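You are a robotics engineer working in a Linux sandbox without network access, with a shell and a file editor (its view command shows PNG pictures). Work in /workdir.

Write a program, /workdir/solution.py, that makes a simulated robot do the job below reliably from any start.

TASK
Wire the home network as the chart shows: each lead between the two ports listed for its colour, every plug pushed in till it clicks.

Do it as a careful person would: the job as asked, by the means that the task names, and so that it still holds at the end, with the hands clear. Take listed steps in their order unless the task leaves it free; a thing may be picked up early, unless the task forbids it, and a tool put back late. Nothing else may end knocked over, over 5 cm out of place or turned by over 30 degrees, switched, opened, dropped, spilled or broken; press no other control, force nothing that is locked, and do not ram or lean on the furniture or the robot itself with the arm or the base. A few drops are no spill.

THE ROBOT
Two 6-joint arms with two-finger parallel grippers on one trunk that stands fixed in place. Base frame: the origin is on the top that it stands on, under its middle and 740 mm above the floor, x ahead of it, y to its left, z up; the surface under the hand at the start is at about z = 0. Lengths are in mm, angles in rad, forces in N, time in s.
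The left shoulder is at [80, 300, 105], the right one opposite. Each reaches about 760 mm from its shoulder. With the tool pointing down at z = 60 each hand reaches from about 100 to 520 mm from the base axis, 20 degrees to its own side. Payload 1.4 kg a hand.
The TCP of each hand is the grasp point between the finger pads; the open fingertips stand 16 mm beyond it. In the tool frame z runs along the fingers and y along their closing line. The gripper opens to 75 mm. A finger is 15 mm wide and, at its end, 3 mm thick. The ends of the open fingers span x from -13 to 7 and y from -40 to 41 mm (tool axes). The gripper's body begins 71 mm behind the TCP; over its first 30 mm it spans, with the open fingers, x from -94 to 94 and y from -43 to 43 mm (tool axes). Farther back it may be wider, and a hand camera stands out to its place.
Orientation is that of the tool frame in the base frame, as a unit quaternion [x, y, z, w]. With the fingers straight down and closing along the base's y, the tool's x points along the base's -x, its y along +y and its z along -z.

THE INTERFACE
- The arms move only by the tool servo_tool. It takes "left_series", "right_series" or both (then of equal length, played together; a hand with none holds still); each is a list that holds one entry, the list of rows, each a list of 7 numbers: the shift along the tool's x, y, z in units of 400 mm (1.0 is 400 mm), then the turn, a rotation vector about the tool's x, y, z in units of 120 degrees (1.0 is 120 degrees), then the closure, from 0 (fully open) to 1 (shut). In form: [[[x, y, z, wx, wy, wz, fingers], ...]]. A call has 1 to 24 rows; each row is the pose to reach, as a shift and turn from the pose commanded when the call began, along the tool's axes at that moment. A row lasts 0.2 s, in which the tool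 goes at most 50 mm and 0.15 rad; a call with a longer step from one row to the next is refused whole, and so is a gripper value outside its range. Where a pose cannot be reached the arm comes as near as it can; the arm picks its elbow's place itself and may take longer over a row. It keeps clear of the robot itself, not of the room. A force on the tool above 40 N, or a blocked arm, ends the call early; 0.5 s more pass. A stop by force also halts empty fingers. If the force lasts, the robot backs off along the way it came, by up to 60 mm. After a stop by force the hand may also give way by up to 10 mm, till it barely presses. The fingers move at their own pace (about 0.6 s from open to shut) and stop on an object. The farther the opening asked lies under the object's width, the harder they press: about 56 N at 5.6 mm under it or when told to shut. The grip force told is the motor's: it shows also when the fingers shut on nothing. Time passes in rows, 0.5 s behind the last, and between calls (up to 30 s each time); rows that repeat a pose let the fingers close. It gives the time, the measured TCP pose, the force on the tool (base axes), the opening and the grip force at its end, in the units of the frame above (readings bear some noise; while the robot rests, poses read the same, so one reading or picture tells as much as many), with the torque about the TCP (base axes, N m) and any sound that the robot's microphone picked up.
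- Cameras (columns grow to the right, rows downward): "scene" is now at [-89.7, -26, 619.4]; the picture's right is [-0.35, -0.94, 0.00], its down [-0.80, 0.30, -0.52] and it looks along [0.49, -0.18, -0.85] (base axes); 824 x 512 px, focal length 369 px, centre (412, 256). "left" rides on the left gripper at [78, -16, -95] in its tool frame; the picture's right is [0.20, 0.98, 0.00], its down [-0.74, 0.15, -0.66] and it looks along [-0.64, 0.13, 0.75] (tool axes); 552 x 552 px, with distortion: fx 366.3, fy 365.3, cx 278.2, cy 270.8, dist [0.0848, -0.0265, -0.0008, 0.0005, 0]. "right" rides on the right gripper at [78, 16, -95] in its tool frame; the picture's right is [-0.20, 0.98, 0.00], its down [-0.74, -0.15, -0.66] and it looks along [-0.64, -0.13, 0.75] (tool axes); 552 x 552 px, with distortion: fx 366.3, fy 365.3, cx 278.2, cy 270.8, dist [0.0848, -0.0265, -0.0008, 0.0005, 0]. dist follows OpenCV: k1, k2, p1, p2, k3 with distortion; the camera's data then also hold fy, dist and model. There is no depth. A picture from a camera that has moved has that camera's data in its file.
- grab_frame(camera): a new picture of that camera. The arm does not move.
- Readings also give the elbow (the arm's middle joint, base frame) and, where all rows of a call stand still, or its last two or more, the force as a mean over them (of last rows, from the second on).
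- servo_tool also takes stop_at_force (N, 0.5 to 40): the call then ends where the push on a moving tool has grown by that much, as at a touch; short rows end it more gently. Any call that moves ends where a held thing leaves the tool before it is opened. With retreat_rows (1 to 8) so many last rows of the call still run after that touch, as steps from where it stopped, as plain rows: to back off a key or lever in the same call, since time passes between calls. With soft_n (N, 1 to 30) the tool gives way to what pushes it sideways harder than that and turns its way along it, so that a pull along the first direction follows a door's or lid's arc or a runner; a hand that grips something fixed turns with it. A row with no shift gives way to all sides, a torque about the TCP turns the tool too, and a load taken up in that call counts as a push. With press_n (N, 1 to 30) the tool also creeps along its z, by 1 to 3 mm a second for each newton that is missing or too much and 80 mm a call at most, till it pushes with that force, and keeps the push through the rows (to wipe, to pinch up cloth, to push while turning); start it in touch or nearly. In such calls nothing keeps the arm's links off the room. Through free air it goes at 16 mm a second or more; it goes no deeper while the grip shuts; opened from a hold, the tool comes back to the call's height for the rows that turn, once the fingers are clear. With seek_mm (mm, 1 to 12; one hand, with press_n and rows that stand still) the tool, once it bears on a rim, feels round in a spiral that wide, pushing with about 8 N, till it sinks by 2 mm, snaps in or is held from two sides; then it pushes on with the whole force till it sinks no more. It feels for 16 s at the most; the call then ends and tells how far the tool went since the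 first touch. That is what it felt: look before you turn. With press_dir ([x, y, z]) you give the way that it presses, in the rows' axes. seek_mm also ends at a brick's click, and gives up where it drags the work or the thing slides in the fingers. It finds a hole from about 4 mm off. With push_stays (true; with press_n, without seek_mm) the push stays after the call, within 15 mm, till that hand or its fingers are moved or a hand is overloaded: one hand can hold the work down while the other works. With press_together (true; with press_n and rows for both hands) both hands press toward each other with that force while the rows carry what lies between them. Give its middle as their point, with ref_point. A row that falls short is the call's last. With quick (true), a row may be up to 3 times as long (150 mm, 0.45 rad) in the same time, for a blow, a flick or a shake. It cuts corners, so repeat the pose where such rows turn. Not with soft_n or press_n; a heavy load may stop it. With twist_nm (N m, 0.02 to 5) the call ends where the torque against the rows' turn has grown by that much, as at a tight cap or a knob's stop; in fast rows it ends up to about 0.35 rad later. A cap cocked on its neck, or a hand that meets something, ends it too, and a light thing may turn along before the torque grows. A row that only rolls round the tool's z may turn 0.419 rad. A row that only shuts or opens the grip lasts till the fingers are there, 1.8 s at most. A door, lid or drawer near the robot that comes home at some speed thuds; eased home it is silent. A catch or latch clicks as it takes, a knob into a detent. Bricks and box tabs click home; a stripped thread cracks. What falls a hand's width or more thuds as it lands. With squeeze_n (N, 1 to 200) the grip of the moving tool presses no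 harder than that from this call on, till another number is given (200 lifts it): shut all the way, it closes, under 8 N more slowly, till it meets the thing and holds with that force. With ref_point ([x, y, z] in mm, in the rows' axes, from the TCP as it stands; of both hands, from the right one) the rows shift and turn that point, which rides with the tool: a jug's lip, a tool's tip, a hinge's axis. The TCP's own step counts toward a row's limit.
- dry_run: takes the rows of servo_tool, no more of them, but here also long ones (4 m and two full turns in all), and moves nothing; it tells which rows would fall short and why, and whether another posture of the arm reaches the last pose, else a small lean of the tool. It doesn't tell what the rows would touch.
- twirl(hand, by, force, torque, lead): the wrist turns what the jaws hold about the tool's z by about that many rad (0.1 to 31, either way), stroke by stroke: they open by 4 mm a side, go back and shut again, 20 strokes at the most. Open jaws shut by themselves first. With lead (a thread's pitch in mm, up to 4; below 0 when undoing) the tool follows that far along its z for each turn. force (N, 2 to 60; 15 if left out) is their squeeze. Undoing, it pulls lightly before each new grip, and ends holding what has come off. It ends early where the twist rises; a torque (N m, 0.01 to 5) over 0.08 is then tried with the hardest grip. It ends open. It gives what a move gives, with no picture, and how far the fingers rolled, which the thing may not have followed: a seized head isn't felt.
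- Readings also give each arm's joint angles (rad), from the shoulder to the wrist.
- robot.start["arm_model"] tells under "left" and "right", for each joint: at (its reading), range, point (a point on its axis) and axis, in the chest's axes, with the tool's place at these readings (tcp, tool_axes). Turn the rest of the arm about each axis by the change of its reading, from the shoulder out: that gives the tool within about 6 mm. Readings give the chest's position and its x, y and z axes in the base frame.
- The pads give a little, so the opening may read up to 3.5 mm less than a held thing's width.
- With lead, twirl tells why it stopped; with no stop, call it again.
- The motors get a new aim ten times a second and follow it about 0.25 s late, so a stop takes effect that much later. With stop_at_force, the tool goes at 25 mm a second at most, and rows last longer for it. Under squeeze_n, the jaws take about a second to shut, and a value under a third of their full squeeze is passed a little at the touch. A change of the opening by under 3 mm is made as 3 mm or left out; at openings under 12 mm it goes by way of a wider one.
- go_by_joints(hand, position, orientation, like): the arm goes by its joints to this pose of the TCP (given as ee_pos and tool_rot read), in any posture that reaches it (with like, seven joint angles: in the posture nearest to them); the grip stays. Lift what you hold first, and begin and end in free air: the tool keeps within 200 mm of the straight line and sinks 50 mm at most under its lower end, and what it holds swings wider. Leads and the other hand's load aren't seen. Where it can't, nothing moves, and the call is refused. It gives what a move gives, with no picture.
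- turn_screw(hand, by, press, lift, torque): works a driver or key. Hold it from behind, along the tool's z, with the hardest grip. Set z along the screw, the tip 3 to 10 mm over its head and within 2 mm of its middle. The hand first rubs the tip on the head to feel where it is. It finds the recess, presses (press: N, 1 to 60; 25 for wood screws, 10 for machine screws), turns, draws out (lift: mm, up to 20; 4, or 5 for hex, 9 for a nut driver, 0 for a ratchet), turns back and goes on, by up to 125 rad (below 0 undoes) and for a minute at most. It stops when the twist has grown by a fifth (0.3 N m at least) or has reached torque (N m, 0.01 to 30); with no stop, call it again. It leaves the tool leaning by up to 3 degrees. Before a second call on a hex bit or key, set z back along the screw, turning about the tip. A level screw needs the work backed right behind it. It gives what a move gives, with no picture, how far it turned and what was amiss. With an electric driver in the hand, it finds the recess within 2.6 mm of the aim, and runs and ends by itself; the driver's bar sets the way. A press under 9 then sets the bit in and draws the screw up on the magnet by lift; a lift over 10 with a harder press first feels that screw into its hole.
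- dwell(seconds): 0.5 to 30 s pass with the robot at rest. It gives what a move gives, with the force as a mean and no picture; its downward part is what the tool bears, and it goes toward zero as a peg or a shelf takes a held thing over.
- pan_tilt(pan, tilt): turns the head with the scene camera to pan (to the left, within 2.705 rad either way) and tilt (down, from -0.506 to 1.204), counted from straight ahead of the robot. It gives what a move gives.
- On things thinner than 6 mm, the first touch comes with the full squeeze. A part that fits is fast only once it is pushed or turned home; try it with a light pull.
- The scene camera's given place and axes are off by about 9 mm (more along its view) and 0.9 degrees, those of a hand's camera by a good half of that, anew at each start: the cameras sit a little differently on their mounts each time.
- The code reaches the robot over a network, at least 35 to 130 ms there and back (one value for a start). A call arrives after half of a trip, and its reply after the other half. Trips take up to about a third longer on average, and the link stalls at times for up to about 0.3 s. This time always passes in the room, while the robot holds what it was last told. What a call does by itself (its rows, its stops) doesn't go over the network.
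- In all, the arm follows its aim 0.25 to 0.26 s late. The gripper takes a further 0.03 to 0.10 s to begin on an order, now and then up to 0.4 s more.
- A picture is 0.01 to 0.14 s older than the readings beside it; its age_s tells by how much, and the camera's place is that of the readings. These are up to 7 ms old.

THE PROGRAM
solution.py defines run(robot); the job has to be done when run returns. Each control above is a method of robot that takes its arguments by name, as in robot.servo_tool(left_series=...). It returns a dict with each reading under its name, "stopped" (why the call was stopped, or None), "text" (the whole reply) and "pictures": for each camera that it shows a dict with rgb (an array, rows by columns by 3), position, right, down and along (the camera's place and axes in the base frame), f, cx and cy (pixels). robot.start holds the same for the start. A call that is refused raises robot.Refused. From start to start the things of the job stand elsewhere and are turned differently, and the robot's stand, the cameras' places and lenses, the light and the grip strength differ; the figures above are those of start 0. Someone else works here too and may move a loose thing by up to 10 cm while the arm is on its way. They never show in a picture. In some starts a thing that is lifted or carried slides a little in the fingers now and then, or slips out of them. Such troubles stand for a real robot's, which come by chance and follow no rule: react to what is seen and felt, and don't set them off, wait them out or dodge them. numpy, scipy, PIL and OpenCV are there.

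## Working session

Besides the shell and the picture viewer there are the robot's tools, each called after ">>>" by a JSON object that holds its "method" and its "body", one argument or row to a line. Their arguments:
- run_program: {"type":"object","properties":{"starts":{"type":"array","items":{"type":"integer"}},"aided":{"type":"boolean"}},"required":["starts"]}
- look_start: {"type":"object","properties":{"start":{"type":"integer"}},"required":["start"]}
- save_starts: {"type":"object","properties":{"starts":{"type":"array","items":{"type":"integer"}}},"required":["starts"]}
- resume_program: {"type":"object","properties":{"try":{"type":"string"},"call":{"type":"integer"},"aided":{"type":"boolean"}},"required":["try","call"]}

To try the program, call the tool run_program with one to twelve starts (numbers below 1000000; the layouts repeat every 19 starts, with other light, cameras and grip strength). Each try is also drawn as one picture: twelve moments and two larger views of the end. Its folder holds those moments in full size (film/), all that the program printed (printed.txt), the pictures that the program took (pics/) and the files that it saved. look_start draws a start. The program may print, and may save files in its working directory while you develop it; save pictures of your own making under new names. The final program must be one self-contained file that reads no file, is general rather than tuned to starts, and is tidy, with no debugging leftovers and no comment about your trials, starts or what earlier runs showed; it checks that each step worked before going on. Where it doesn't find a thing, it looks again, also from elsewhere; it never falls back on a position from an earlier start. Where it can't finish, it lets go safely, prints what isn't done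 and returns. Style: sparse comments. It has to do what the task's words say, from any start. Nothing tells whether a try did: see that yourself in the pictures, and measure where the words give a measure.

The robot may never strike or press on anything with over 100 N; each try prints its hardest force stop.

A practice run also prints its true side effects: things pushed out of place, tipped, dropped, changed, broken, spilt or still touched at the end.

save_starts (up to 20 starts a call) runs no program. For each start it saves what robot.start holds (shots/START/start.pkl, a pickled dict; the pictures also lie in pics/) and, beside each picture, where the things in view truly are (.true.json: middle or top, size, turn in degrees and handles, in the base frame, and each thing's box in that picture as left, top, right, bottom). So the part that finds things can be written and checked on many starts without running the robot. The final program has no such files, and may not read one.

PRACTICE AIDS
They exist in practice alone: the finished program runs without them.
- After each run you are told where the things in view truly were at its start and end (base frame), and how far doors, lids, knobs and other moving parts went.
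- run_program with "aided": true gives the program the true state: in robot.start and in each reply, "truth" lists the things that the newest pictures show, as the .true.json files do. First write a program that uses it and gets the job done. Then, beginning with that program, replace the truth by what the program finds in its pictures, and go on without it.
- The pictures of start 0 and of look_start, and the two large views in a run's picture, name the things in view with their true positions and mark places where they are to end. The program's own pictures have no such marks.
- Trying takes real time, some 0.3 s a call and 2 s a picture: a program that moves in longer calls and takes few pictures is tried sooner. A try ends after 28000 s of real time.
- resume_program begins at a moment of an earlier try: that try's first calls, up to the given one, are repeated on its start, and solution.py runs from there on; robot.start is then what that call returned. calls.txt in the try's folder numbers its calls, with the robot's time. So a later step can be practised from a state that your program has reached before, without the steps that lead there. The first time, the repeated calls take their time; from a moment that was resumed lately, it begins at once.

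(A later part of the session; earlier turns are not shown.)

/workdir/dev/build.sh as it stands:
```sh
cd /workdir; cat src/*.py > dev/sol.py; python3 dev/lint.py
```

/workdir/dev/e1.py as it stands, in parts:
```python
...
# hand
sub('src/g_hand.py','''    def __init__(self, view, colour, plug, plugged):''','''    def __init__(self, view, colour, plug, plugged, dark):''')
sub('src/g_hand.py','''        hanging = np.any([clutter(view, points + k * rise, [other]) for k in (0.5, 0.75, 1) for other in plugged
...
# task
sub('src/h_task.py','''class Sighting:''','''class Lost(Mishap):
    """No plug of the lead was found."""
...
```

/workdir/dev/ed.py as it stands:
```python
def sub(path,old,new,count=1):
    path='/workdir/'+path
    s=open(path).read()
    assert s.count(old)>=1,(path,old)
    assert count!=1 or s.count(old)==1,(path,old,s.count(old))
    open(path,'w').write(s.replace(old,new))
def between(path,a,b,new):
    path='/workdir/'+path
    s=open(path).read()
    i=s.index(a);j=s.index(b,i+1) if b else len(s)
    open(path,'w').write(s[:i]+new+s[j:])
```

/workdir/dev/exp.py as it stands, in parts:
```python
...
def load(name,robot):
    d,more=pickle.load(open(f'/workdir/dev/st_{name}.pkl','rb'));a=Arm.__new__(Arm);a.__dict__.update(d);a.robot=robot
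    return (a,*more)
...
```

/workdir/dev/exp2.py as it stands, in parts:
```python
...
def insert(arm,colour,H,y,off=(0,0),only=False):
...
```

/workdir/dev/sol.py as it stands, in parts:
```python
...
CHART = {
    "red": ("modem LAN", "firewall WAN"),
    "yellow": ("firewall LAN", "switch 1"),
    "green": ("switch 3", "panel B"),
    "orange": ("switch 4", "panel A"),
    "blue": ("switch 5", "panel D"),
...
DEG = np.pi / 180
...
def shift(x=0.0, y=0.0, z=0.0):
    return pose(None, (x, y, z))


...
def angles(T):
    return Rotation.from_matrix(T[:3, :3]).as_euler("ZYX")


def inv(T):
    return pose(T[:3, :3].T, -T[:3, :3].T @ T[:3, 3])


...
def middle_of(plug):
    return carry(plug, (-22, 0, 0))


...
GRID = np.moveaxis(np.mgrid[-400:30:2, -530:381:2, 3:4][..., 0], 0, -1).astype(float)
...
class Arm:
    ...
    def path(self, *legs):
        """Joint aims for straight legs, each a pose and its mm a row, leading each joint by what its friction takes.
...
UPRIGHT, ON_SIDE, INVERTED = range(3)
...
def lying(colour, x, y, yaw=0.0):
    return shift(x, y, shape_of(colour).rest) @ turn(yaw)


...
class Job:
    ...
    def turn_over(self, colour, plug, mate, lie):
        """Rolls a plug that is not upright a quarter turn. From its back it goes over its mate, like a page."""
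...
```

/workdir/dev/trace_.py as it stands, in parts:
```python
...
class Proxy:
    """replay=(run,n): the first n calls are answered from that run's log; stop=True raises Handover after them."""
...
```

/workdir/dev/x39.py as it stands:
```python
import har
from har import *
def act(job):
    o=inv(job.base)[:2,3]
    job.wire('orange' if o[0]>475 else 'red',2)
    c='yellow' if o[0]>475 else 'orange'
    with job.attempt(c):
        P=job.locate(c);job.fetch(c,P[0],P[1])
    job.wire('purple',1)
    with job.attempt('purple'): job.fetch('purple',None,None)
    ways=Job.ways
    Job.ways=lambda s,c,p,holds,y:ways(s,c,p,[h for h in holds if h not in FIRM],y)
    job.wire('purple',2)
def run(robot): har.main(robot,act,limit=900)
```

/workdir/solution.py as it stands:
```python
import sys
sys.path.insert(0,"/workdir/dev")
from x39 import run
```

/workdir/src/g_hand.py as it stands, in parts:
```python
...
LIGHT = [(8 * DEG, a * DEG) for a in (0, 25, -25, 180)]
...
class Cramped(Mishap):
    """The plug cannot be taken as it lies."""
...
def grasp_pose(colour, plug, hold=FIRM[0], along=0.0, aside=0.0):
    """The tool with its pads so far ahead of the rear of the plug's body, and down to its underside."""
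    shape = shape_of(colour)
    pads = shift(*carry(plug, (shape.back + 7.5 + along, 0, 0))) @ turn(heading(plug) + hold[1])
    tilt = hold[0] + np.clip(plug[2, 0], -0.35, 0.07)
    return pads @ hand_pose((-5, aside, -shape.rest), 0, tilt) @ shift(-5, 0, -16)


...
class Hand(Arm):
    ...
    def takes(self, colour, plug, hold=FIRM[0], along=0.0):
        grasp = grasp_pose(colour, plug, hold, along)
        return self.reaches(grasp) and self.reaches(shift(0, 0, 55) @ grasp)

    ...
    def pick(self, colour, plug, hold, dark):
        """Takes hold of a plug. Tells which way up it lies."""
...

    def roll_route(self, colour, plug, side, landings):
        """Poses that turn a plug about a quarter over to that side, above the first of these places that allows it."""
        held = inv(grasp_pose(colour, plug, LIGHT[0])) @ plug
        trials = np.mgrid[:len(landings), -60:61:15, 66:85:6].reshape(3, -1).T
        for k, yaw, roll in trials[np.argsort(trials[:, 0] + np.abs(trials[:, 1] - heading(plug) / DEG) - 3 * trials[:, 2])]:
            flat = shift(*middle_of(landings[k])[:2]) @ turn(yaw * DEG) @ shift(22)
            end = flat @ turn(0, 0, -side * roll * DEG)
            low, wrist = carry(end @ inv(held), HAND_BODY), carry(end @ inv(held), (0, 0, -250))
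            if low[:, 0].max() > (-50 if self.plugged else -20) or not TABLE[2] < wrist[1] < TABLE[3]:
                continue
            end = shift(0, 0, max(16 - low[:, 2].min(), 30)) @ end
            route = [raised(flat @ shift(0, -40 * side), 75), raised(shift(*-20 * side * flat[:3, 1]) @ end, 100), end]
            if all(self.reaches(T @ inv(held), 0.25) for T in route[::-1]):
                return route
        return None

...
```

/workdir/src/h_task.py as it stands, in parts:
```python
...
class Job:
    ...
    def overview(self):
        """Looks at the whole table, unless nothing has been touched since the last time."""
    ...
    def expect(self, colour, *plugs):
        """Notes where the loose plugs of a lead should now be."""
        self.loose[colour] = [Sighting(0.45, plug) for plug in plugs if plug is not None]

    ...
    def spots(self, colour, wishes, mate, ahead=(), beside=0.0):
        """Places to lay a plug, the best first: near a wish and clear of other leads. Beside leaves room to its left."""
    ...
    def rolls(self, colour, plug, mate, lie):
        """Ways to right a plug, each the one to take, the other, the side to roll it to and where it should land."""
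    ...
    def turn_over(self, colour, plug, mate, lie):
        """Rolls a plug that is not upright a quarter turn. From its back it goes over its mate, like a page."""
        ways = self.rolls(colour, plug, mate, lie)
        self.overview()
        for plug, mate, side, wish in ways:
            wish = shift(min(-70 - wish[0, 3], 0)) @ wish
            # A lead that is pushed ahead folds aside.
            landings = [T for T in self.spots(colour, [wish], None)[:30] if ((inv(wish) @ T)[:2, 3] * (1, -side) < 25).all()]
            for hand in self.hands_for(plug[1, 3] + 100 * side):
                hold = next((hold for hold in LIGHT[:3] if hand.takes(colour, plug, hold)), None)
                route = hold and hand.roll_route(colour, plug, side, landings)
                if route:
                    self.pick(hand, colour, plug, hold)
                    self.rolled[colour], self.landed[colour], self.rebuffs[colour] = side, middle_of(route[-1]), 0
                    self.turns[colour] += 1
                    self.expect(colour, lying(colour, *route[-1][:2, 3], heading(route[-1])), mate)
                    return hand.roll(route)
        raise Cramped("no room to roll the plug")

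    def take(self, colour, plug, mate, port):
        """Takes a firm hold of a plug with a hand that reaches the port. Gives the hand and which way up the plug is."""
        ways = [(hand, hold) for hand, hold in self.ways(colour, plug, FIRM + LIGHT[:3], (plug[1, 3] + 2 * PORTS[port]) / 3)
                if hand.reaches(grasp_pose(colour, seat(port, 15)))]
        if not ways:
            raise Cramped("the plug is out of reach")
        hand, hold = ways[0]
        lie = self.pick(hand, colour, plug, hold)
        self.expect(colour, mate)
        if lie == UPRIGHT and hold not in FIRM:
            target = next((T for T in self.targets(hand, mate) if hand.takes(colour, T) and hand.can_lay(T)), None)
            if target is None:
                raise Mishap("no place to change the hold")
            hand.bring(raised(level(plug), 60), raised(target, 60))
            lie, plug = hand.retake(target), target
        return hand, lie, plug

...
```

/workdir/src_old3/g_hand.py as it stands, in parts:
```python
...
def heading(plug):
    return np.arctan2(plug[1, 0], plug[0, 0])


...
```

```bash
cd /workdir/dev && ls -t | head -30; cat trace_.py; cat view.py; head -50 an40.py
```

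```text
sol.py
__pycache__
x39.py
su.py
har.py
lg.py
pf.py
build.sh
lint.py
x38.py
src_old9
tc.py
an40.py
cal2.py
src_old8
tz.py
sc.py
rm2.py
vk.py
cal.py
sol037.py
trace_.py
view.py
src_old1
an37.py
an36b.py
an36.py
x36.py
first.py
sh.py
import pickle,time,sys,glob,numpy as np
np.set_printoptions(precision=2,suppress=True,linewidth=220)
class Handover(BaseException): pass
def entries(run):
    for name in sorted(glob.glob(sorted(glob.glob(f'/workdir/runs/{run}*'),key=len)[0]+'/log*.pkl')):
        f=open(name,'rb')
        try:
            while 1: yield pickle.load(f)
        except (EOFError,pickle.UnpicklingError): pass
def unpack(r):
    import cv2
    if r.get('pictures'): r={**r,'pictures':{c:{**p,'rgb':cv2.imdecode(p['rgb'],1) if p['rgb'].ndim<3 else p['rgb']} for c,p in r['pictures'].items()}}
    return r
class Proxy:
    """replay=(run,n): the first n calls are answered from that run's log; stop=True raises Handover after them."""
    def __init__(s,robot,replay=None,stop=False,out='log00.pkl',limit=2000):
        s.limit=limit;s.part=0
        s._r=robot; s.Refused=robot.Refused if robot else ZeroDivisionError; s.calls=0; s.n=0; s.upto=0; s.stop=stop; s.off=0
        if replay:
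            s.src=entries(replay[0]); s.start=next(s.src)[2]; s.upto=replay[1]
        else: s.start=robot.start
        s.f=open(out,'wb'); s.put(('start',None,s.start))
    def put(s,e):
        pickle.dump(e,s.f); s.f.flush(); s.n+=1
        if s.f.tell()>36e6: s.part+=1;s.f=open('log%02d.pkl'%s.part,'wb')
    def __getattr__(s,name):
        def call(**kw):
            if s.calls<s.upto:
                e=next(s.src)
                while e[0] in('plug','note'): e=next(s.src)
                if e[0]!=name: raise SystemExit(f'REPLAY DIVERGED at call {s.calls+1}: {e[0]} vs {name}')
                if e[1]!=kw and not s.off: s.off=1; print('REPLAY ARGS DIFFER at call',s.calls+1)
                s.calls+=1; s.put(e)
                if 'refused' in e[2]: raise s.Refused(e[2]['refused'])
                s.last=unpack(e[2]); return s.last
            if s.stop:
                s.stop=False; print('HANDOVER'); raise Handover()
            s.calls+=1
            try: r=getattr(s._r,name)(**kw)
            except s.Refused as x: s.put((name,kw,{'refused':str(x)})); raise
            s.last=r
            rr=dict(r)
            if r.get('clock',0)>s.limit: s.limit=1e9;raise Handover()
            if rr.get('pictures'):
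                import cv2
                rr['pictures']={c:{**p,'rgb':cv2.imencode('.png',p['rgb'],[cv2.IMWRITE_PNG_COMPRESSION,1])[1]} for c,p in r['pictures'].items()}
            s.put((name,kw,rr))
            return r
        return call
import cv2,numpy as np,sys,glob,pickle
import os
_c={}
def log(run):
    if run not in _c:
        from trace_ import entries
        _c[run]=list(entries(run))
    return _c[run]
def pic(run,k,cam=None):
    P=log(run)[k][2]['pictures']
    p=P[cam] if cam else list(P.values())[0]
    if p['rgb'].ndim<3: p={**p,'rgb':cv2.imdecode(p['rgb'],1)}
    return p
def img(run,k,cam=None):
    im=pic(run,k,cam)['rgb'][:,:,::-1]
    return np.ascontiguousarray(im[::-1,::-1] if im.shape[0]==552 else im)
def crop(im,x,y,w,h,s):
    return cv2.resize(im[y:y+h,x:x+w],None,fx=s,fy=s,interpolation=cv2.INTER_CUBIC)
def tile(ims,cols,out='/workdir/v/m.png',labels=None):
    H=max(i.shape[0] for i in ims);W=max(i.shape[1] for i in ims)
    ims=[cv2.copyMakeBorder(i,0,H-i.shape[0],0,W-i.shape[1],0) for i in ims]
    if labels:
        for i,l in zip(ims,labels): cv2.putText(i,str(l),(5,20),0,0.6,(0,255,255),2)
    while len(ims)%cols: ims.append(np.zeros_like(ims[0]))
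    cv2.imwrite(out,np.vstack([np.hstack(ims[i:i+cols]) for i in range(0,len(ims),cols)]))
if __name__=='__main__':
    run=sys.argv[1];cols=int(sys.argv[2]);sc=float(sys.argv[3]);ks=[]
    for a in sys.argv[4:]:
        if '-' in a: lo,hi=map(int,a.split('-')); ks+=[k for k in range(lo,min(hi+1,len(log(run)))) if log(run)[k][2].get('pictures')]
        else: ks.append(int(a))
    ims=[img(run,k) for k in ks]
    ims=[cv2.resize(i,None,fx=sc*552/i.shape[1],fy=sc*552/i.shape[1],interpolation=cv2.INTER_AREA) for i in ims]
    tile(ims,cols,labels=ks)
import pickle,glob
from trace_ import unpack
from sol import *
A={c:[] for c in HUES};N=[]
for f in sorted(glob.glob('/workdir/tmp/cal/03[57]*')):
    E=pickle.load(open(f,'rb'));v=View(unpack(next(e[2] for e in E if e[0]=='grab_frame'))['pictures']['scene'])
    g=[turn(a*DEG)@shift(-x,-60)@v.told for a in (-2,2) for x in range(370,551,20)]
    v.T=find_row(v,g,(160,15),6)[0];balance(v)
    uv=v.project(GRID[60:200,30:470]);tone=tones(v,uv);r,g,b=np.moveaxis(sample(v.rgb,uv)*v.gain/TABLE_COLOUR,-1,0)
    ang=np.arctan2(b-g,r-g)/DEG;mag=np.hypot(b-g,r-g);allm=0
    for c in HUES:
        m=cv2.dilate(np.uint8(like_lead(c,tone)>0.8),disc(1))>0;allm=allm|m;m&=mag>0.15
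        a=ang[m];a=np.where(a>160,a-360,a);A[c].append(np.percentile(a,[15,50,85]))
    N.append(np.percentile(mag[cv2.dilate(np.uint8(allm),disc(4))==0],[50,90]))
for c in A: print(c,np.round(np.min(A[c],0)),np.round(np.median(A[c],0)),np.round(np.max(A[c],0)))
print(np.round(np.array(N).T,2))
```

```bash
cd /workdir/dev && cat > mock.py <<'EOF'
import pickle,os
from trace_ import Proxy
from sol import *
def job_of(run):
    f=f'/workdir/tmp/job_{run}.pkl'
    if not os.path.exists(f):
        j=Job(Proxy(None,replay=(run,500),out='/tmp/l.pkl'));j.robot=None
        for h in j.hands: h.robot=None
        pickle.dump(j,open(f,'wb'))
    return pickle.load(open(f,'rb'))
def moved(j,x,y):
    d=shift(-x,-y)@inv(j.base)
    j.base=d@j.base
    for h in j.hands: h.base=j.base;h.error[:]=0
def empty(j):
    j.scene=1;j.maps={c:np.zeros(GRID.shape[:2],np.float32) for c in CHART};j.loose={c:[] for c in CHART}
EOF
cat > an41.py <<'EOF'
from mock import *
import time
j=job_of('040_start3');empty(j)
j.pick=lambda *a:None
for h in j.hands: h.roll=lambda route,h=h:(h.side,route[-1])
for o in((503,39),(410,146)):
  moved(j,*o);t=time.time()
  for x in(-40,-160):
    row=[]
    for y in range(300,-481,-110):
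        j.turns=dict.fromkeys(CHART,0)
        try:
            s,T=j.turn_over('orange',lying('orange',x,y),lying('orange',x,y+30),INVERTED);a=angles(T)/DEG
            row.append('%s %4.0f %4.0f y%3.0f r%3.0f'%(s[0],T[0,3]-x,T[1,3]-y,a[0],a[2]))
        except Mishap: row.append(' '*20+'-')
        empty(j)
    print(x,' | '.join(row))
  print(time.time()-t)
EOF
python3 an41.py
```

```text
-40 l  -38  -88 y-45 r 84 | l  -31  117 y 60 r-78 | l  -23  107 y 30 r-84 | l  -33  104 y 15 r-84 | r  -75   95 y 60 r-72 | r  -31  105 y 60 r-84 | r  -26  116 y 45 r-78 | r  -23   97 y 30 r-84
-160 l  -15  -83 y-30 r 72 | l  -18  -86 y-45 r 72 | l  -13   82 y 15 r-66 | l  -12   98 y  0 r-78 | r  -23  119 y 60 r-72 | r   -6  102 y 45 r-72 | r   -3  111 y 30 r-72 | r  -13  104 y 15 r-72
12.913393259048462
-40 l  -32  -72 y  0 r 72 | l  -43  117 y 60 r-72 | l  -35  111 y 30 r-72 | l  -32   98 y  0 r-72 | l  -32   76 y  0 r-84 | r  -43  117 y 60 r-72 | r  -26  116 y 45 r-72 | r  -35  109 y 30 r-72
-160                     - |                     - | l  -11 -103 y-60 r 66 | r  -15  -59 y 30 r 84 | l  -13   94 y-15 r-72 | l  -13   92 y-15 r-78 | r  -11  119 y 60 r-66 |                     -
30.430522441864014
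```

```bash
cd /workdir && cat > tmp/p1.py <<'EOF'
import sys; sys.path.insert(0,'/workdir/dev')
from ed import *
between('src/h_task.py','''        ways = self.rolls(colour''','    def take(self','''        ways, options = self.rolls(colour, plug, mate, lie), []
        self.overview()
        for k, (plug, mate, side, wish) in enumerate(ways):
            wish = shift(min(-70 - wish[0, 3], 0)) @ wish
            # A lead that is pushed ahead folds aside.
            landings = [T for T in self.spots(colour, [wish], None)[:30] if ((inv(wish) @ T)[:2, 3] * (1, -side) < 25).all()]
            for hand in self.hands:
                hold = next((hold for hold in LIGHT[:3] if hand.takes(colour, plug, hold)), None)
                found = hold and hand.roll_route(colour, plug, side, landings + [wish])
                if found:
                    options.append((found[0] + 15 * k * (1 + self.turns[colour]), found[1], hand, hold, plug, mate, side))
        if not options:
            raise Cramped("no room to roll the plug")
        _, route, hand, hold, plug, mate, side = min(options, key=lambda option: option[0])
        self.pick(hand, colour, plug, hold)
        self.rolled[colour], self.landed[colour], self.rebuffs[colour] = side, middle_of(route[-1]), 0
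        self.turns[colour] += 1
        self.expect(colour, lying(colour, *route[-1][:2, 3], heading(route[-1])), mate)
        hand.roll(route)

''')
between('src/g_hand.py','''    def roll_route(''','''            flat = shift''','''    def roll_route(self, colour, plug, side, landings):
        """The best poses to turn a plug about a quarter over to that side, above one of these places, after their cost."""
        held = inv(grasp_pose(colour, plug, LIGHT[0])) @ plug
        trials = [(2 * k + 1.5 * abs(yaw - heading(plug) / DEG) - 2.5 * roll, k, yaw, roll)
                  for k in range(len(landings)) for yaw in range(-60, 61, 15) for roll in range(66, 85, 6)]
        for cost, k, yaw, roll in sorted(trials):
''')
sub('src/g_hand.py','                return route\n','                return cost, route\n')
EOF
python3 tmp/p1.py && sh dev/build.sh && cd dev && python3 an41.py
```

```text
Traceback (most recent call last):
  File "/workdir/dev/an41.py", line 13, in <module>
    s,T=j.turn_over('orange',lying('orange',x,y),lying('orange',x,y+30),INVERTED);a=angles(T)/DEG
    ^^^
TypeError: cannot unpack non-iterable NoneType object
```

```bash
cd /workdir/dev && sed -i 's/h.roll=lambda route,h=h:(h.side,route\[-1\])/h.roll=lambda route,h=h:RES.append((h.side,route[-1]))/; s/s,T=j.turn_over(\(.*\),INVERTED);/j.turn_over(\1,INVERTED);s,T=RES[-1];/; s/^import time/import time;RES=[]/' an41.py && python3 an41.py
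```

```text
-40 l  -33  -78 y-15 r 72 | l  -23  -81 y-30 r 72 | l  -23  107 y 30 r-84 | l  -33  104 y 15 r-84 | r  -33  -66 y-15 r 84 | r  -23  -81 y-30 r 78 | r  -35  111 y 30 r-72 | r  -33  104 y 15 r-72
-160 l   -1  -66 y-15 r 66 | l  -18  -86 y-45 r 72 | l  -13   82 y 15 r-66 | l  -12   98 y  0 r-78 | l  -12  100 y  0 r-78 | r  -15  -81 y-30 r 72 | r   -3  111 y 30 r-72 | r  -13  104 y 15 r-72
34.60009217262268
-40 l  -32  -72 y  0 r 72 | l  -35  -81 y-30 r 72 | l  -35  111 y 30 r-72 | l  -32   98 y  0 r-72 | l  -32  100 y  0 r-78 | r  -33  -56 y-15 r 66 | r  -26  116 y 45 r-72 | r  -35  109 y 30 r-72
-160                     - |                     - | l  -11 -103 y-60 r 66 | r  -12  -74 y  0 r 72 | l  -13   94 y-15 r-72 | l  -13   92 y-15 r-78 | r  -11  119 y 60 r-66 |                     -
51.54543972015381
```

```bash
cd /workdir && printf 'import sys\nsys.path.insert(0,"/workdir/dev")\nimport har\ndef run(robot): har.main(robot,limit=2400)\n' > solution.py
```

```text
(no output)
```

>>> {"method": "run_program", "body": {
  "starts": [76,77,78,79,82,83,84,86,88,89,90,91]
}}

```text
start 76: the program ran to its end; ended at 1370 s after 772 calls; force stops 0; side effects: none; picture: runs/041_start76/film.png
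truly, at the start (base frame, mm): red patch lead middle [334.0, 148.0, 3.0]; red plug middle [429.0, 173.0, 6.0], turned -87.0 degrees; red plug middle [431.0, 133.0, 6.0], turned -87.0 degrees; yellow patch lead middle [327.0, 272.0, 3.0]; yellow plug middle [419.0, 305.0, 6.0], turned -83.0 degrees; yellow plug middle [424.0, 265.0, 6.0], turned -83.0 degrees; green patch lead middle [349.0, -147.0, 3.0]; green plug middle [441.0, -82.0, 6.0], turned -65.0 degrees; green plug middle [458.0, -118.0, 6.0], turned -65.0 degrees; orange patch lead middle [284.0, 70.0, 3.0]; orange plug middle [396.0, 84.0, 6.0], turned -93.0 degrees; orange plug middle [394.0, 44.0, 6.0], turned -93.0 degrees; blue patch lead middle [275.0, 3.0, 3.0]; blue plug middle [388.0, 8.0, 6.0], turned -98.0 degrees; blue plug middle [383.0, -32.0, 6.0], turned -98.0 degrees; pink patch lead middle [210.0, -282.0, 3.0]
truly, at the end (base frame, mm): red patch lead middle [384.0, 245.0, 17.0]; red plug middle [478.0, 282.0, 28.0], turned -89.0 degrees; red plug middle [478.0, 208.0, 28.0], turned -91.0 degrees; yellow patch lead middle [384.0, 137.0, 17.0]; yellow plug middle [478.0, 172.0, 28.0], turned -90.0 degrees; yellow plug middle [478.0, 103.0, 28.0], turned -90.0 degrees; green patch lead middle [430.0, -73.0, 24.0]; green plug middle [478.0, 40.0, 28.0], turned -89.0 degrees; green plug middle [478.0, -208.0, 28.0], turned -92.0 degrees; orange patch lead middle [377.0, -84.0, 19.0]; orange plug middle [478.0, 10.0, 28.0], turned -90.0 degrees; orange plug middle [478.0, -177.0, 28.0], turned -92.0 degrees; blue patch lead middle [388.0, -146.0, 21.0]; blue plug middle [478.0, -22.0, 28.0], turned -88.0 degrees; blue plug middle [478.0, -270.0, 28.0], turned -92.0 degrees; pink patch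 lead middle [389.0, -178.0, 19.0]
plugged 18 failures {} cpu 100 clock 1339

start 77: the program ran to its end; ended at 2408 s after 1232 calls; force stops 0; side effects: none; picture: runs/041_start77/film.png
truly, at the start (base frame, mm): red patch lead middle [249.0, 241.0, 5.0]; red plug middle [344.0, 231.0, 6.0], turned -109.0 degrees; red plug middle [338.0, 194.0, 6.0], turned -108.0 degrees; yellow patch lead middle [263.0, 292.0, 5.0]; yellow plug middle [360.0, 320.0, 6.0], turned -84.0 degrees; yellow plug middle [358.0, 282.0, 6.0], turned -83.0 degrees; green patch lead middle [160.0, 8.0, 3.0]; green plug middle [268.0, -23.0, 6.0], turned -115.0 degrees; green plug middle [251.0, -59.0, 6.0], turned -116.0 degrees; orange patch lead middle [210.0, 140.0, 3.0]; orange plug middle [322.0, 152.0, 6.0], turned -94.0 degrees; orange plug middle [319.0, 112.0, 6.0], turned -94.0 degrees; blue patch lead middle [184.0, 38.0, 7.0]; blue plug middle [291.0, 73.0, 6.0], turned -82.0 degrees; blue plug middle [297.0, 35.0, 7.0], turned -83.0 degrees; pink patch lead middle [236.0, -245.0, 3.0]
truly, at the end (base frame, mm): red patch lead middle [249.0, 241.0, 5.0]; red plug middle [344.0, 231.0, 6.0], turned -109.0 degrees; red plug middle [338.0, 194.0, 6.0], turned -108.0 degrees; yellow patch lead middle [263.0, 292.0, 5.0]; yellow plug middle [360.0, 320.0, 6.0], turned -84.0 degrees; yellow plug middle [358.0, 282.0, 6.0], turned -83.0 degrees; green patch lead middle [196.0, -85.0, 6.0]; green plug middle [209.0, -89.0, 19.0], turned 82.0 degrees; green plug middle [98.0, -150.0, 6.0], turned 131.0 degrees; orange patch lead middle [211.0, 143.0, 3.0]; orange plug middle [322.0, 152.0, 6.0], turned -94.0 degrees; orange plug middle [320.0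, 112.0, 6.0], turned -98.0 degrees; blue patch lead middle [98.0, 94.0, 3.0]; blue plug middle [211.0, 111.0, 6.0], turned -89.0 degrees; blue plug middle [207.0, 79.0, 6.0], turned -88.0 degrees; pink patch lead middle [253.0, -7.0, 17.0]
TIME LIMIT
plugged 3 failures {'green': 5, 'pink': 6} cpu 380 clock 2404

start 78: the program ran to its end; ended at 2402 s after 1290 calls; force stops 0; side effects: none; picture: runs/041_start78/film.png
truly, at the start (base frame, mm): red patch lead middle [260.0, 237.0, 5.0]; red plug middle [348.0, 284.0, 6.0], turned -73.0 degrees; red plug middle [357.0, 244.0, 6.0], turned -74.0 degrees; yellow patch lead middle [190.0, 345.0, 3.0]; yellow plug middle [288.0, 353.0, 6.0], turned -97.0 degrees; yellow plug middle [283.0, 313.0, 6.0], turned -97.0 degrees; green patch lead middle [214.0, 1.0, 3.0]; green plug middle [323.0, 31.0, 6.0], turned -86.0 degrees; green plug middle [325.0, -15.0, 6.0], turned -87.0 degrees; orange patch lead middle [246.0, 184.0, 5.0]; orange plug middle [356.0, 201.0, 6.0], turned -92.0 degrees; orange plug middle [358.0, 160.0, 6.0], turned -91.0 degrees; blue patch lead middle [290.0, 38.0, 4.0]; blue plug middle [408.0, 34.0, 6.0], turned -100.0 degrees; blue plug middle [387.0, -11.0, 6.0], turned -102.0 degrees; pink patch lead middle [200.0, -230.0, 3.0]
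truly, at the end (base frame, mm): red patch lead middle [275.0, 109.0, 25.0]; red plug middle [239.0, 140.0, 25.0], turned 19.0 degrees; red plug middle [292.0, 217.0, 8.0], turned 3.0 degrees; yellow patch lead middle [164.0, 231.0, 3.0]; yellow plug middle [261.0, 257.0, 6.0], turned -90.0 degrees; yellow plug middle [259.0, 197.0, 6.0], turned -95.0 degrees; green patch lead middle [339.0, 15.0, 15.0]; green plug middle [428.0, 140.0, 28.0], turned -88.0 degrees; green plug middle [428.0, -108.0, 28.0], turned -92.0 degrees; orange patch lead middle [327.0, 19.0, 18.0]; orange plug middle [428.0, 109.0, 28.0], turned -88.0 degrees; orange plug middle [428.0, -77.0, 28.0], turned -92.0 degrees; blue patch lead middle [353.0, -45.0, 28.0]; blue plug middle [428.0, -170.0, 28.0], turned -92.0 degrees; blue plug middle [428.0, 78.0, 28.0], turned -88.0 degrees; pink patch lead middle [339.0, -77.0, 18.0]
TIME LIMIT
plugged 14 failures {'red': 2, 'orange': 1, 'teal': 1} cpu 204 clock 2397

start 79: the program ran to its end; ended at 2363 s after 1314 calls; force stops 0; side effects: none; picture: runs/041_start79/film.png
truly, at the start (base frame, mm): red patch lead middle [300.0, 239.0, 3.0]; red plug middle [397.0, 226.0, 6.0], turned -110.0 degrees; red plug middle [384.0, 188.0, 6.0], turned -110.0 degrees; yellow patch lead middle [298.0, 328.0, 3.0]; yellow plug middle [395.0, 312.0, 6.0], turned -111.0 degrees; yellow plug middle [380.0, 275.0, 6.0], turned -111.0 degrees; green patch lead middle [272.0, -71.0, 3.0]; green plug middle [380.0, -38.0, 6.0], turned -83.0 degrees; green plug middle [385.0, -78.0, 6.0], turned -83.0 degrees; orange patch lead middle [337.0, 143.0, 4.0]; orange plug middle [447.0, 154.0, 7.0], turned 102.0 degrees; orange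 plug middle [443.0, 126.0, 6.0], turned 73.0 degrees; blue patch lead middle [349.0, 57.0, 3.0]; blue plug middle [457.0, 35.0, 6.0], turned -111.0 degrees; blue plug middle [452.0, 10.0, 6.0], turned -107.0 degrees; pink patch lead middle [213.0, -183.0, 3.0]
truly, at the end (base frame, mm): red patch lead middle [384.0, 295.0, 16.0]; red plug middle [478.0, 332.0, 28.0], turned -90.0 degrees; red plug middle [478.0, 258.0, 28.0], turned -91.0 degrees; yellow patch lead middle [383.0, 187.0, 17.0]; yellow plug middle [478.0, 222.0, 28.0], turned -90.0 degrees; yellow plug middle [478.0, 153.0, 29.0], turned -91.0 degrees; green patch lead middle [397.0, -47.0, 19.0]; green plug middle [478.0, 90.0, 28.0], turned -88.0 degrees; green plug middle [478.0, -159.0, 28.0], turned -91.0 degrees; orange patch lead middle [395.0, -37.0, 24.0]; orange plug middle [478.0, 59.0, 28.0], turned -89.0 degrees; orange plug middle [478.0, -128.0, 28.0], turned -91.0 degrees; blue patch lead middle [399.0, -97.0, 25.0]; blue plug middle [478.0, -221.0, 28.0], turned -91.0 degrees; blue plug middle [478.0, 28.0, 28.0], turned -88.0 degrees; pink patch lead middle [388.0, -127.0, 17.0]
plugged 18 failures {'blue': 6} cpu 204 clock 2335

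start 82: the program ran to its end; ended at 1521 s after 862 calls; force stops 0; side effects: none; picture: runs/041_start82/film.png
truly, at the start (base frame, mm): red patch lead middle [304.0, 293.0, 3.0]; red plug middle [395.0, 330.0, 6.0], turned -80.0 degrees; red plug middle [402.0, 290.0, 6.0], turned -80.0 degrees; yellow patch lead middle [303.0, 430.0, 3.0]; yellow plug middle [400.0, 444.0, 6.0], turned -70.0 degrees; green patch lead middle [285.0, 83.0, 3.0]; green plug middle [398.0, 85.0, 6.0], turned -99.0 degrees; green plug middle [392.0, 46.0, 6.0], turned -99.0 degrees; orange patch lead middle [237.0, 211.0, 3.0]; orange plug middle [343.0, 250.0, 6.0], turned -80.0 degrees; orange plug middle [350.0, 211.0, 6.0], turned -80.0 degrees; blue patch lead middle [211.0, 142.0, 3.0]; blue plug middle [323.0, 152.0, 6.0], turned -93.0 degrees; blue plug middle [320.0, 113.0, 6.0], turned -99.0 degrees; pink patch lead middle [266.0, -83.0, 3.0]; pink plug middle [378.0, -89.0, 6.0], turned -103.0 degrees
truly, at the end (base frame, mm): red patch lead middle [334.0, 394.0, 17.0]; red plug middle [428.0, 432.0, 28.0], turned -89.0 degrees; red plug middle [428.0, 358.0, 29.0], turned -90.0 degrees; yellow patch lead middle [334.0, 287.0, 17.0]; yellow plug middle [428.0, 322.0, 28.0], turned -90.0 degrees; yellow plug middle [428.0, 253.0, 29.0], turned -90.0 degrees; green patch lead middle [339.0, 66.0, 16.0]; green plug middle [428.0, 190.0, 28.0], turned -88.0 degrees; green plug middle [428.0, -58.0, 28.0], turned -92.0 degrees; orange patch lead middle [327.0, 67.0, 19.0]; orange plug middle [428.0, 159.0, 29.0], turned -90.0 degrees; orange plug middle [428.0, -27.0, 28.0], turned -92.0 degrees; blue patch lead middle [343.0, 1.0, 20.0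]; blue plug middle [428.0, 128.0, 28.0], turned -90.0 degrees; blue plug middle [428.0, -120.0, 28.0], turned -92.0 degrees; pink patch lead middle [339.0, -27.0, 18.0]
plugged 18 failures {'black': 1} cpu 138 clock 1491

start 83: the program ran to its end; ended at 1710 s after 956 calls; force stops 0; side effects: none; picture: runs/041_start83/film.png
truly, at the start (base frame, mm): red patch lead middle [264.0, 202.0, 4.0]; red plug middle [358.0, 229.0, 6.0], turned -86.0 degrees; red plug middle [361.0, 189.0, 6.0], turned -87.0 degrees; yellow patch lead middle [237.0, 330.0, 3.0]; yellow plug middle [335.0, 326.0, 6.0], turned -104.0 degrees; yellow plug middle [325.0, 287.0, 6.0], turned -104.0 degrees; green patch lead middle [230.0, -28.0, 3.0]; green plug middle [343.0, -24.0, 6.0], turned -98.0 degrees; green plug middle [337.0, -64.0, 6.0], turned -98.0 degrees; orange patch lead middle [213.0, 171.0, 4.0]; orange plug middle [312.0, 122.0, 7.0], turned -128.0 degrees; orange plug middle [303.0, 103.0, 6.0], turned -118.0 degrees; blue patch lead middle [297.0, 76.0, 3.0]; blue plug middle [408.0, 101.0, 6.0], turned -110.0 degrees; blue plug middle [394.0, 64.0, 6.0], turned -110.0 degrees; pink patch lead middle [239.0, -202.0, 3.0]
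truly, at the end (base frame, mm): red patch lead middle [335.0, 290.0, 16.0]; red plug middle [428.0, 332.0, 28.0], turned -91.0 degrees; red plug middle [428.0, 258.0, 28.0], turned -90.0 degrees; yellow patch lead middle [334.0, 187.0, 17.0]; yellow plug middle [428.0, 222.0, 28.0], turned -90.0 degrees; yellow plug middle [428.0, 153.0, 29.0], turned -90.0 degrees; green patch lead middle [350.0, -17.0, 26.0]; green plug middle [428.0, 90.0, 28.0], turned -88.0 degrees; green plug middle [428.0, -159.0, 28.0], turned -90.0 degrees; orange patch lead middle [341.0, -5.0, 44.0]; orange plug middle [428.0, 59.0, 28.0], turned -89.0 degrees; orange plug middle [428.0, -127.0, 28.0], turned -92.0 degrees; blue patch lead middle [344.0, -105.0, 27.0]; blue plug middle [428.0, 28.0, 28.0], turned -88.0 degrees; blue plug middle [428.0, -220.0, 28.0], turned -92.0 degrees; pink patch lead middle [360.0, -128.0, 32.0]
plugged 18 failures {'red': 2, 'purple': 1} cpu 136 clock 1680

start 84: the program ran to its end; ended at 2405 s after 1329 calls; force stops 0; side effects: none; picture: runs/041_start84/film.png
truly, at the start (base frame, mm): red patch lead middle [339.0, 275.0, 3.0]; red plug middle [435.0, 295.0, 6.0], turned -90.0 degrees; red plug middle [435.0, 255.0, 6.0], turned -90.0 degrees; yellow patch lead middle [366.0, 334.0, 3.0]; yellow plug middle [456.0, 373.0, 6.0], turned -79.0 degrees; yellow plug middle [464.0, 334.0, 6.0], turned -79.0 degrees; green patch lead middle [274.0, 51.0, 6.0]; green plug middle [378.0, 14.0, 6.0], turned -121.0 degrees; green plug middle [362.0, -23.0, 6.0], turned -121.0 degrees; orange patch lead middle [299.0, 117.0, 15.0]; orange plug middle [386.0, 187.0, 8.0], turned -141.0 degrees; orange plug middle [400.0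, 161.0, 7.0], turned -154.0 degrees; blue patch lead middle [352.0, 104.0, 3.0]; blue plug middle [461.0, 76.0, 6.0], turned -114.0 degrees; blue plug middle [444.0, 40.0, 6.0], turned -114.0 degrees; pink patch lead middle [335.0, -270.0, 5.0]
truly, at the end (base frame, mm): red patch lead middle [339.0, 275.0, 3.0]; red plug middle [435.0, 295.0, 6.0], turned -90.0 degrees; red plug middle [435.0, 255.0, 6.0], turned -90.0 degrees; yellow patch lead middle [366.0, 334.0, 3.0]; yellow plug middle [456.0, 373.0, 6.0], turned -79.0 degrees; yellow plug middle [464.0, 334.0, 6.0], turned -79.0 degrees; green patch lead middle [388.0, 15.0, 17.0]; green plug middle [478.0, 140.0, 28.0], turned -88.0 degrees; green plug middle [478.0, -108.0, 28.0], turned -92.0 degrees; orange patch lead middle [215.0, -111.0, 4.0]; orange plug middle [208.0, 8.0, 6.0], turned -9.0 degrees; orange plug middle [294.0, -22.0, 6.0], turned -29.0 degrees; blue patch lead middle [162.0, -126.0, 37.0]; blue plug middle [98.0, -103.0, 7.0], turned -96.0 degrees; blue plug middle [242.0, -198.0, 10.0], turned -119.0 degrees; pink patch lead middle [388.0, -81.0, 18.0]
TIME LIMIT
plugged 10 failures {'blue': 2, 'black': 13} cpu 326 clock 2389

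start 86: the program ran to its end; ended at 2404 s after 1240 calls; force stops 2, the hardest at 40 N; side effects: none; picture: runs/041_start86/film.png
truly, at the start (base frame, mm): red patch lead middle [315.0, 219.0, 3.0]; red plug middle [410.0, 241.0, 6.0], turned -89.0 degrees; red plug middle [411.0, 201.0, 6.0], turned -89.0 degrees; yellow patch lead middle [310.0, 297.0, 3.0]; yellow plug middle [393.0, 349.0, 6.0], turned -70.0 degrees; yellow plug middle [407.0, 312.0, 6.0], turned -70.0 degrees; green patch lead middle [218.0, -48.0, 3.0]; green plug middle [328.0, -26.0, 6.0], turned -89.0 degrees; green plug middle [329.0, -66.0, 6.0], turned -89.0 degrees; orange patch lead middle [250.0, 75.0, 3.0]; orange plug middle [339.0, 145.0, 6.0], turned -62.0 degrees; orange plug middle [358.0, 110.0, 6.0], turned -62.0 degrees; blue patch lead middle [301.0, -44.0, 9.0]; blue plug middle [375.0, 40.0, 6.0], turned -54.0 degrees; blue plug middle [399.0, 7.0, 6.0], turned -54.0 degrees; pink patch lead middle [301.0, -284.0, 7.0]
truly, at the end (base frame, mm): red patch lead middle [315.0, 219.0, 3.0]; red plug middle [410.0, 241.0, 6.0], turned -89.0 degrees; red plug middle [411.0, 201.0, 6.0], turned -89.0 degrees; yellow patch lead middle [310.0, 297.0, 3.0]; yellow plug middle [393.0, 349.0, 6.0], turned -70.0 degrees; yellow plug middle [407.0, 312.0, 6.0], turned -70.0 degrees; green patch lead middle [366.0, -38.0, 27.0]; green plug middle [427.0, -158.0, 28.0], turned -93.0 degrees; green plug middle [428.0, 90.0, 28.0], turned -88.0 degrees; orange patch lead middle [250.0, 77.0, 3.0]; orange plug middle [339.0, 145.0, 6.0], turned -62.0 degrees; orange plug middle [354.0, 120.0, 6.0], turned -58.0 degrees; blue patch lead middle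 [309.0, -23.0, 30.0]; blue plug middle [427.0, 29.0, 28.0], turned -92.0 degrees; blue plug middle [301.0, -78.0, 13.0], turned -146.0 degrees; pink patch lead middle [339.0, -132.0, 19.0]
TIME LIMIT
plugged 11 failures {'green': 4, 'blue': 7, 'black': 4} cpu 243 clock 2318

start 88: the program ran to its end; ended at 2141 s after 1182 calls; force stops 0; side effects: none; picture: runs/041_start88/film.png
truly, at the start (base frame, mm): red patch lead middle [266.0, 284.0, 3.0]; red plug middle [364.0, 276.0, 6.0], turned -107.0 degrees; red plug middle [352.0, 238.0, 6.0], turned -107.0 degrees; yellow patch lead middle [360.0, 300.0, 3.0]; yellow plug middle [440.0, 280.0, 6.0], turned -95.0 degrees; yellow plug middle [437.0, 240.0, 6.0], turned -95.0 degrees; green patch lead middle [299.0, -68.0, 3.0]; green plug middle [378.0, 12.0, 6.0], turned -55.0 degrees; green plug middle [401.0, -21.0, 6.0], turned -55.0 degrees; orange patch lead middle [342.0, 211.0, 3.0]; orange plug middle [455.0, 198.0, 6.0], turned -112.0 degrees; orange plug middle [440.0, 161.0, 6.0], turned -112.0 degrees; blue patch lead middle [310.0, 120.0, 3.0]; blue plug middle [422.0, 108.0, 6.0], turned -107.0 degrees; blue plug middle [410.0, 69.0, 6.0], turned -107.0 degrees; pink patch lead middle [335.0, -197.0, 9.0]
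truly, at the end (base frame, mm): red patch lead middle [384.0, 345.0, 16.0]; red plug middle [478.0, 382.0, 28.0], turned -89.0 degrees; red plug middle [478.0, 308.0, 28.0], turned -91.0 degrees; yellow patch lead middle [397.0, 247.0, 19.0]; yellow plug middle [478.0, 202.0, 28.0], turned -90.0 degrees; yellow plug middle [478.0, 272.0, 28.0], turned -89.0 degrees; green patch lead middle [395.0, 17.0, 16.0]; green plug middle [478.0, 140.0, 28.0], turned -88.0 degrees; green plug middle [478.0, -108.0, 28.0], turned -92.0 degrees; orange patch lead middle [378.0, 13.0, 18.0]; orange plug middle [478.0, 109.0, 29.0], turned -90.0 degrees; orange plug middle [478.0, -78.0, 28.0], turned -92.0 degrees; blue patch lead middle [389.0, -46.0, 19.0]; blue plug middle [478.0, 78.0, 28.0], turned -88.0 degrees; blue plug middle [478.0, -170.0, 28.0], turned -92.0 degrees; pink patch lead middle [400.0, -70.0, 16.0]
plugged 18 failures {'blue': 1, 'pink': 1, 'black': 2} cpu 151 clock 2110

start 89: the program ran to its end; ended at 2403 s after 1299 calls; force stops 1, the hardest at 48 N; side effects: none; picture: runs/041_start89/film.png
truly, at the start (base frame, mm): red patch lead middle [295.0, 224.0, 20.0]; red plug middle [392.0, 219.0, 9.0], turned 177.0 degrees; red plug middle [378.0, 180.0, 7.0], turned -152.0 degrees; yellow patch lead middle [317.0, 263.0, 3.0]; yellow plug middle [397.0, 319.0, 6.0], turned -68.0 degrees; yellow plug middle [413.0, 282.0, 6.0], turned -67.0 degrees; green patch lead middle [228.0, -40.0, 4.0]; green plug middle [341.0, -24.0, 6.0], turned -89.0 degrees; green plug middle [337.0, -53.0, 6.0], turned -86.0 degrees; orange patch lead middle [241.0, 129.0, 3.0]; orange plug middle [352.0, 152.0, 6.0], turned -89.0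 degrees; orange plug middle [353.0, 112.0, 6.0], turned -89.0 degrees; blue patch lead middle [290.0, 9.0, 3.0]; blue plug middle [387.0, 56.0, 6.0], turned -64.0 degrees; blue plug middle [405.0, 20.0, 6.0], turned -64.0 degrees; pink patch lead middle [304.0, -180.0, 3.0]
truly, at the end (base frame, mm): red patch lead middle [334.0, 294.0, 16.0]; red plug middle [427.0, 332.0, 28.0], turned -90.0 degrees; red plug middle [428.0, 258.0, 28.0], turned -90.0 degrees; yellow patch lead middle [314.0, 214.0, 11.0]; yellow plug middle [428.0, 222.0, 28.0], turned -91.0 degrees; yellow plug middle [352.0, 112.0, 6.0], turned -143.0 degrees; green patch lead middle [355.0, -36.0, 16.0]; green plug middle [426.0, 91.0, 28.0], turned -90.0 degrees; green plug middle [428.0, -159.0, 28.0], turned -89.0 degrees; orange patch lead middle [327.0, -36.0, 22.0]; orange plug middle [428.0, 59.0, 29.0], turned -90.0 degrees; orange plug middle [428.0, -128.0, 28.0], turned -91.0 degrees; blue patch lead middle [359.0, -91.0, 25.0]; blue plug middle [428.0, 28.0, 28.0], turned -89.0 degrees; blue plug middle [428.0, -220.0, 28.0], turned -92.0 degrees; pink patch lead middle [346.0, -125.0, 18.0]
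TIME LIMIT
plugged 17 failures {'yellow': 1, 'blue': 8} cpu 213 clock 2402

start 90: the program ran to its end; ended at 2407 s after 1319 calls; force stops 0; side effects: none; picture: runs/041_start90/film.png
truly, at the start (base frame, mm): red patch lead middle [365.0, 255.0, 3.0]; red plug middle [462.0, 235.0, 6.0], turned -113.0 degrees; red plug middle [445.0, 199.0, 6.0], turned -115.0 degrees; yellow patch lead middle [258.0, 287.0, 4.0]; yellow plug middle [340.0, 339.0, 6.0], turned -69.0 degrees; yellow plug middle [353.0, 308.0, 6.0], turned -66.0 degrees; green patch lead middle [317.0, -66.0, 3.0]; green plug middle [421.0, -34.0, 6.0], turned -74.0 degrees; green plug middle [431.0, -73.0, 6.0], turned -74.0 degrees; orange patch lead middle [280.0, 125.0, 4.0]; orange plug middle [394.0, 145.0, 6.0], turned -86.0 degrees; orange plug middle [387.0, 123.0, 6.0], turned -79.0 degrees; blue patch lead middle [282.0, 73.0, 4.0]; blue plug middle [393.0, 69.0, 6.0], turned -102.0 degrees; blue plug middle [389.0, 31.0, 6.0], turned -102.0 degrees; pink patch lead middle [337.0, -262.0, 3.0]
truly, at the end (base frame, mm): red patch lead middle [231.0, 216.0, 3.0]; red plug middle [329.0, 250.0, 6.0], turned -84.0 degrees; red plug middle [322.0, 170.0, 6.0], turned -103.0 degrees; yellow patch lead middle [396.0, 92.0, 16.0]; yellow plug middle [442.0, 171.0, 8.0], turned -105.0 degrees; yellow plug middle [471.0, 148.0, 7.0], turned 42.0 degrees; green patch lead middle [390.0, -30.0, 15.0]; green plug middle [478.0, 90.0, 27.0], turned -87.0 degrees; green plug middle [477.0, -158.0, 28.0], turned -93.0 degrees; orange patch lead middle [295.0, 185.0, 18.0]; orange plug middle [334.0, 112.0, 9.0], turned -118.0 degrees; orange plug middle [257.0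, 96.0, 11.0], turned -174.0 degrees; blue patch lead middle [390.0, -89.0, 21.0]; blue plug middle [478.0, 28.0, 28.0], turned -89.0 degrees; blue plug middle [478.0, -220.0, 28.0], turned -92.0 degrees; pink patch lead middle [389.0, -127.0, 19.0]
TIME LIMIT
plugged 12 failures {'orange': 3, 'black': 4} cpu 221 clock 2395

start 91: the program ran to its end; ended at 2405 s after 1225 calls; force stops 0; side effects: none; picture: runs/041_start91/film.png
truly, at the start (base frame, mm): red patch lead middle [303.0, 148.0, 3.0]; red plug middle [398.0, 174.0, 6.0], turned -86.0 degrees; red plug middle [400.0, 135.0, 6.0], turned -86.0 degrees; yellow patch lead middle [340.0, 288.0, 3.0]; yellow plug middle [436.0, 307.0, 6.0], turned -90.0 degrees; yellow plug middle [436.0, 267.0, 6.0], turned -90.0 degrees; green patch lead middle [306.0, -95.0, 4.0]; green plug middle [405.0, -46.0, 6.0], turned -79.0 degrees; green plug middle [424.0, -101.0, 7.0], turned -84.0 degrees; orange patch lead middle [281.0, 71.0, 3.0]; orange plug middle [393.0, 96.0, 6.0], turned -86.0 degrees; orange plug middle [391.0, 55.0, 6.0], turned -86.0 degrees; blue patch lead middle [316.0, 45.0, 5.0]; blue plug middle [432.0, 17.0, 6.0], turned -111.0 degrees; blue plug middle [401.0, -21.0, 6.0], turned -113.0 degrees; pink patch lead middle [354.0, -295.0, 3.0]
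truly, at the end (base frame, mm): red patch lead middle [303.0, 148.0, 3.0]; red plug middle [398.0, 174.0, 6.0], turned -86.0 degrees; red plug middle [400.0, 135.0, 6.0], turned -86.0 degrees; yellow patch lead middle [340.0, 288.0, 3.0]; yellow plug middle [436.0, 307.0, 6.0], turned -90.0 degrees; yellow plug middle [436.0, 267.0, 6.0], turned -90.0 degrees; green patch lead middle [285.0, -325.0, 15.0]; green plug middle [204.0, -200.0, 7.0], turned -134.0 degrees; green plug middle [343.0, -431.0, 8.0], turned 64.0 degrees; orange patch lead middle [278.0, 88.0, 3.0]; orange plug middle [393.0, 96.0, 6.0], turned -97.0 degrees; orange plug middle [383.0, 42.0, 6.0], turned -103.0 degrees; blue patch lead middle [279.0, 65.0, 6.0]; blue plug middle [405.0, 13.0, 6.0], turned -119.0 degrees; blue plug middle [283.0, -49.0, 7.0], turned -145.0 degrees; pink patch lead middle [391.0, -176.0, 17.0]
TIME LIMIT
plugged 7 failures {'pink': 2, 'teal': 5} cpu 308 clock 2405
```

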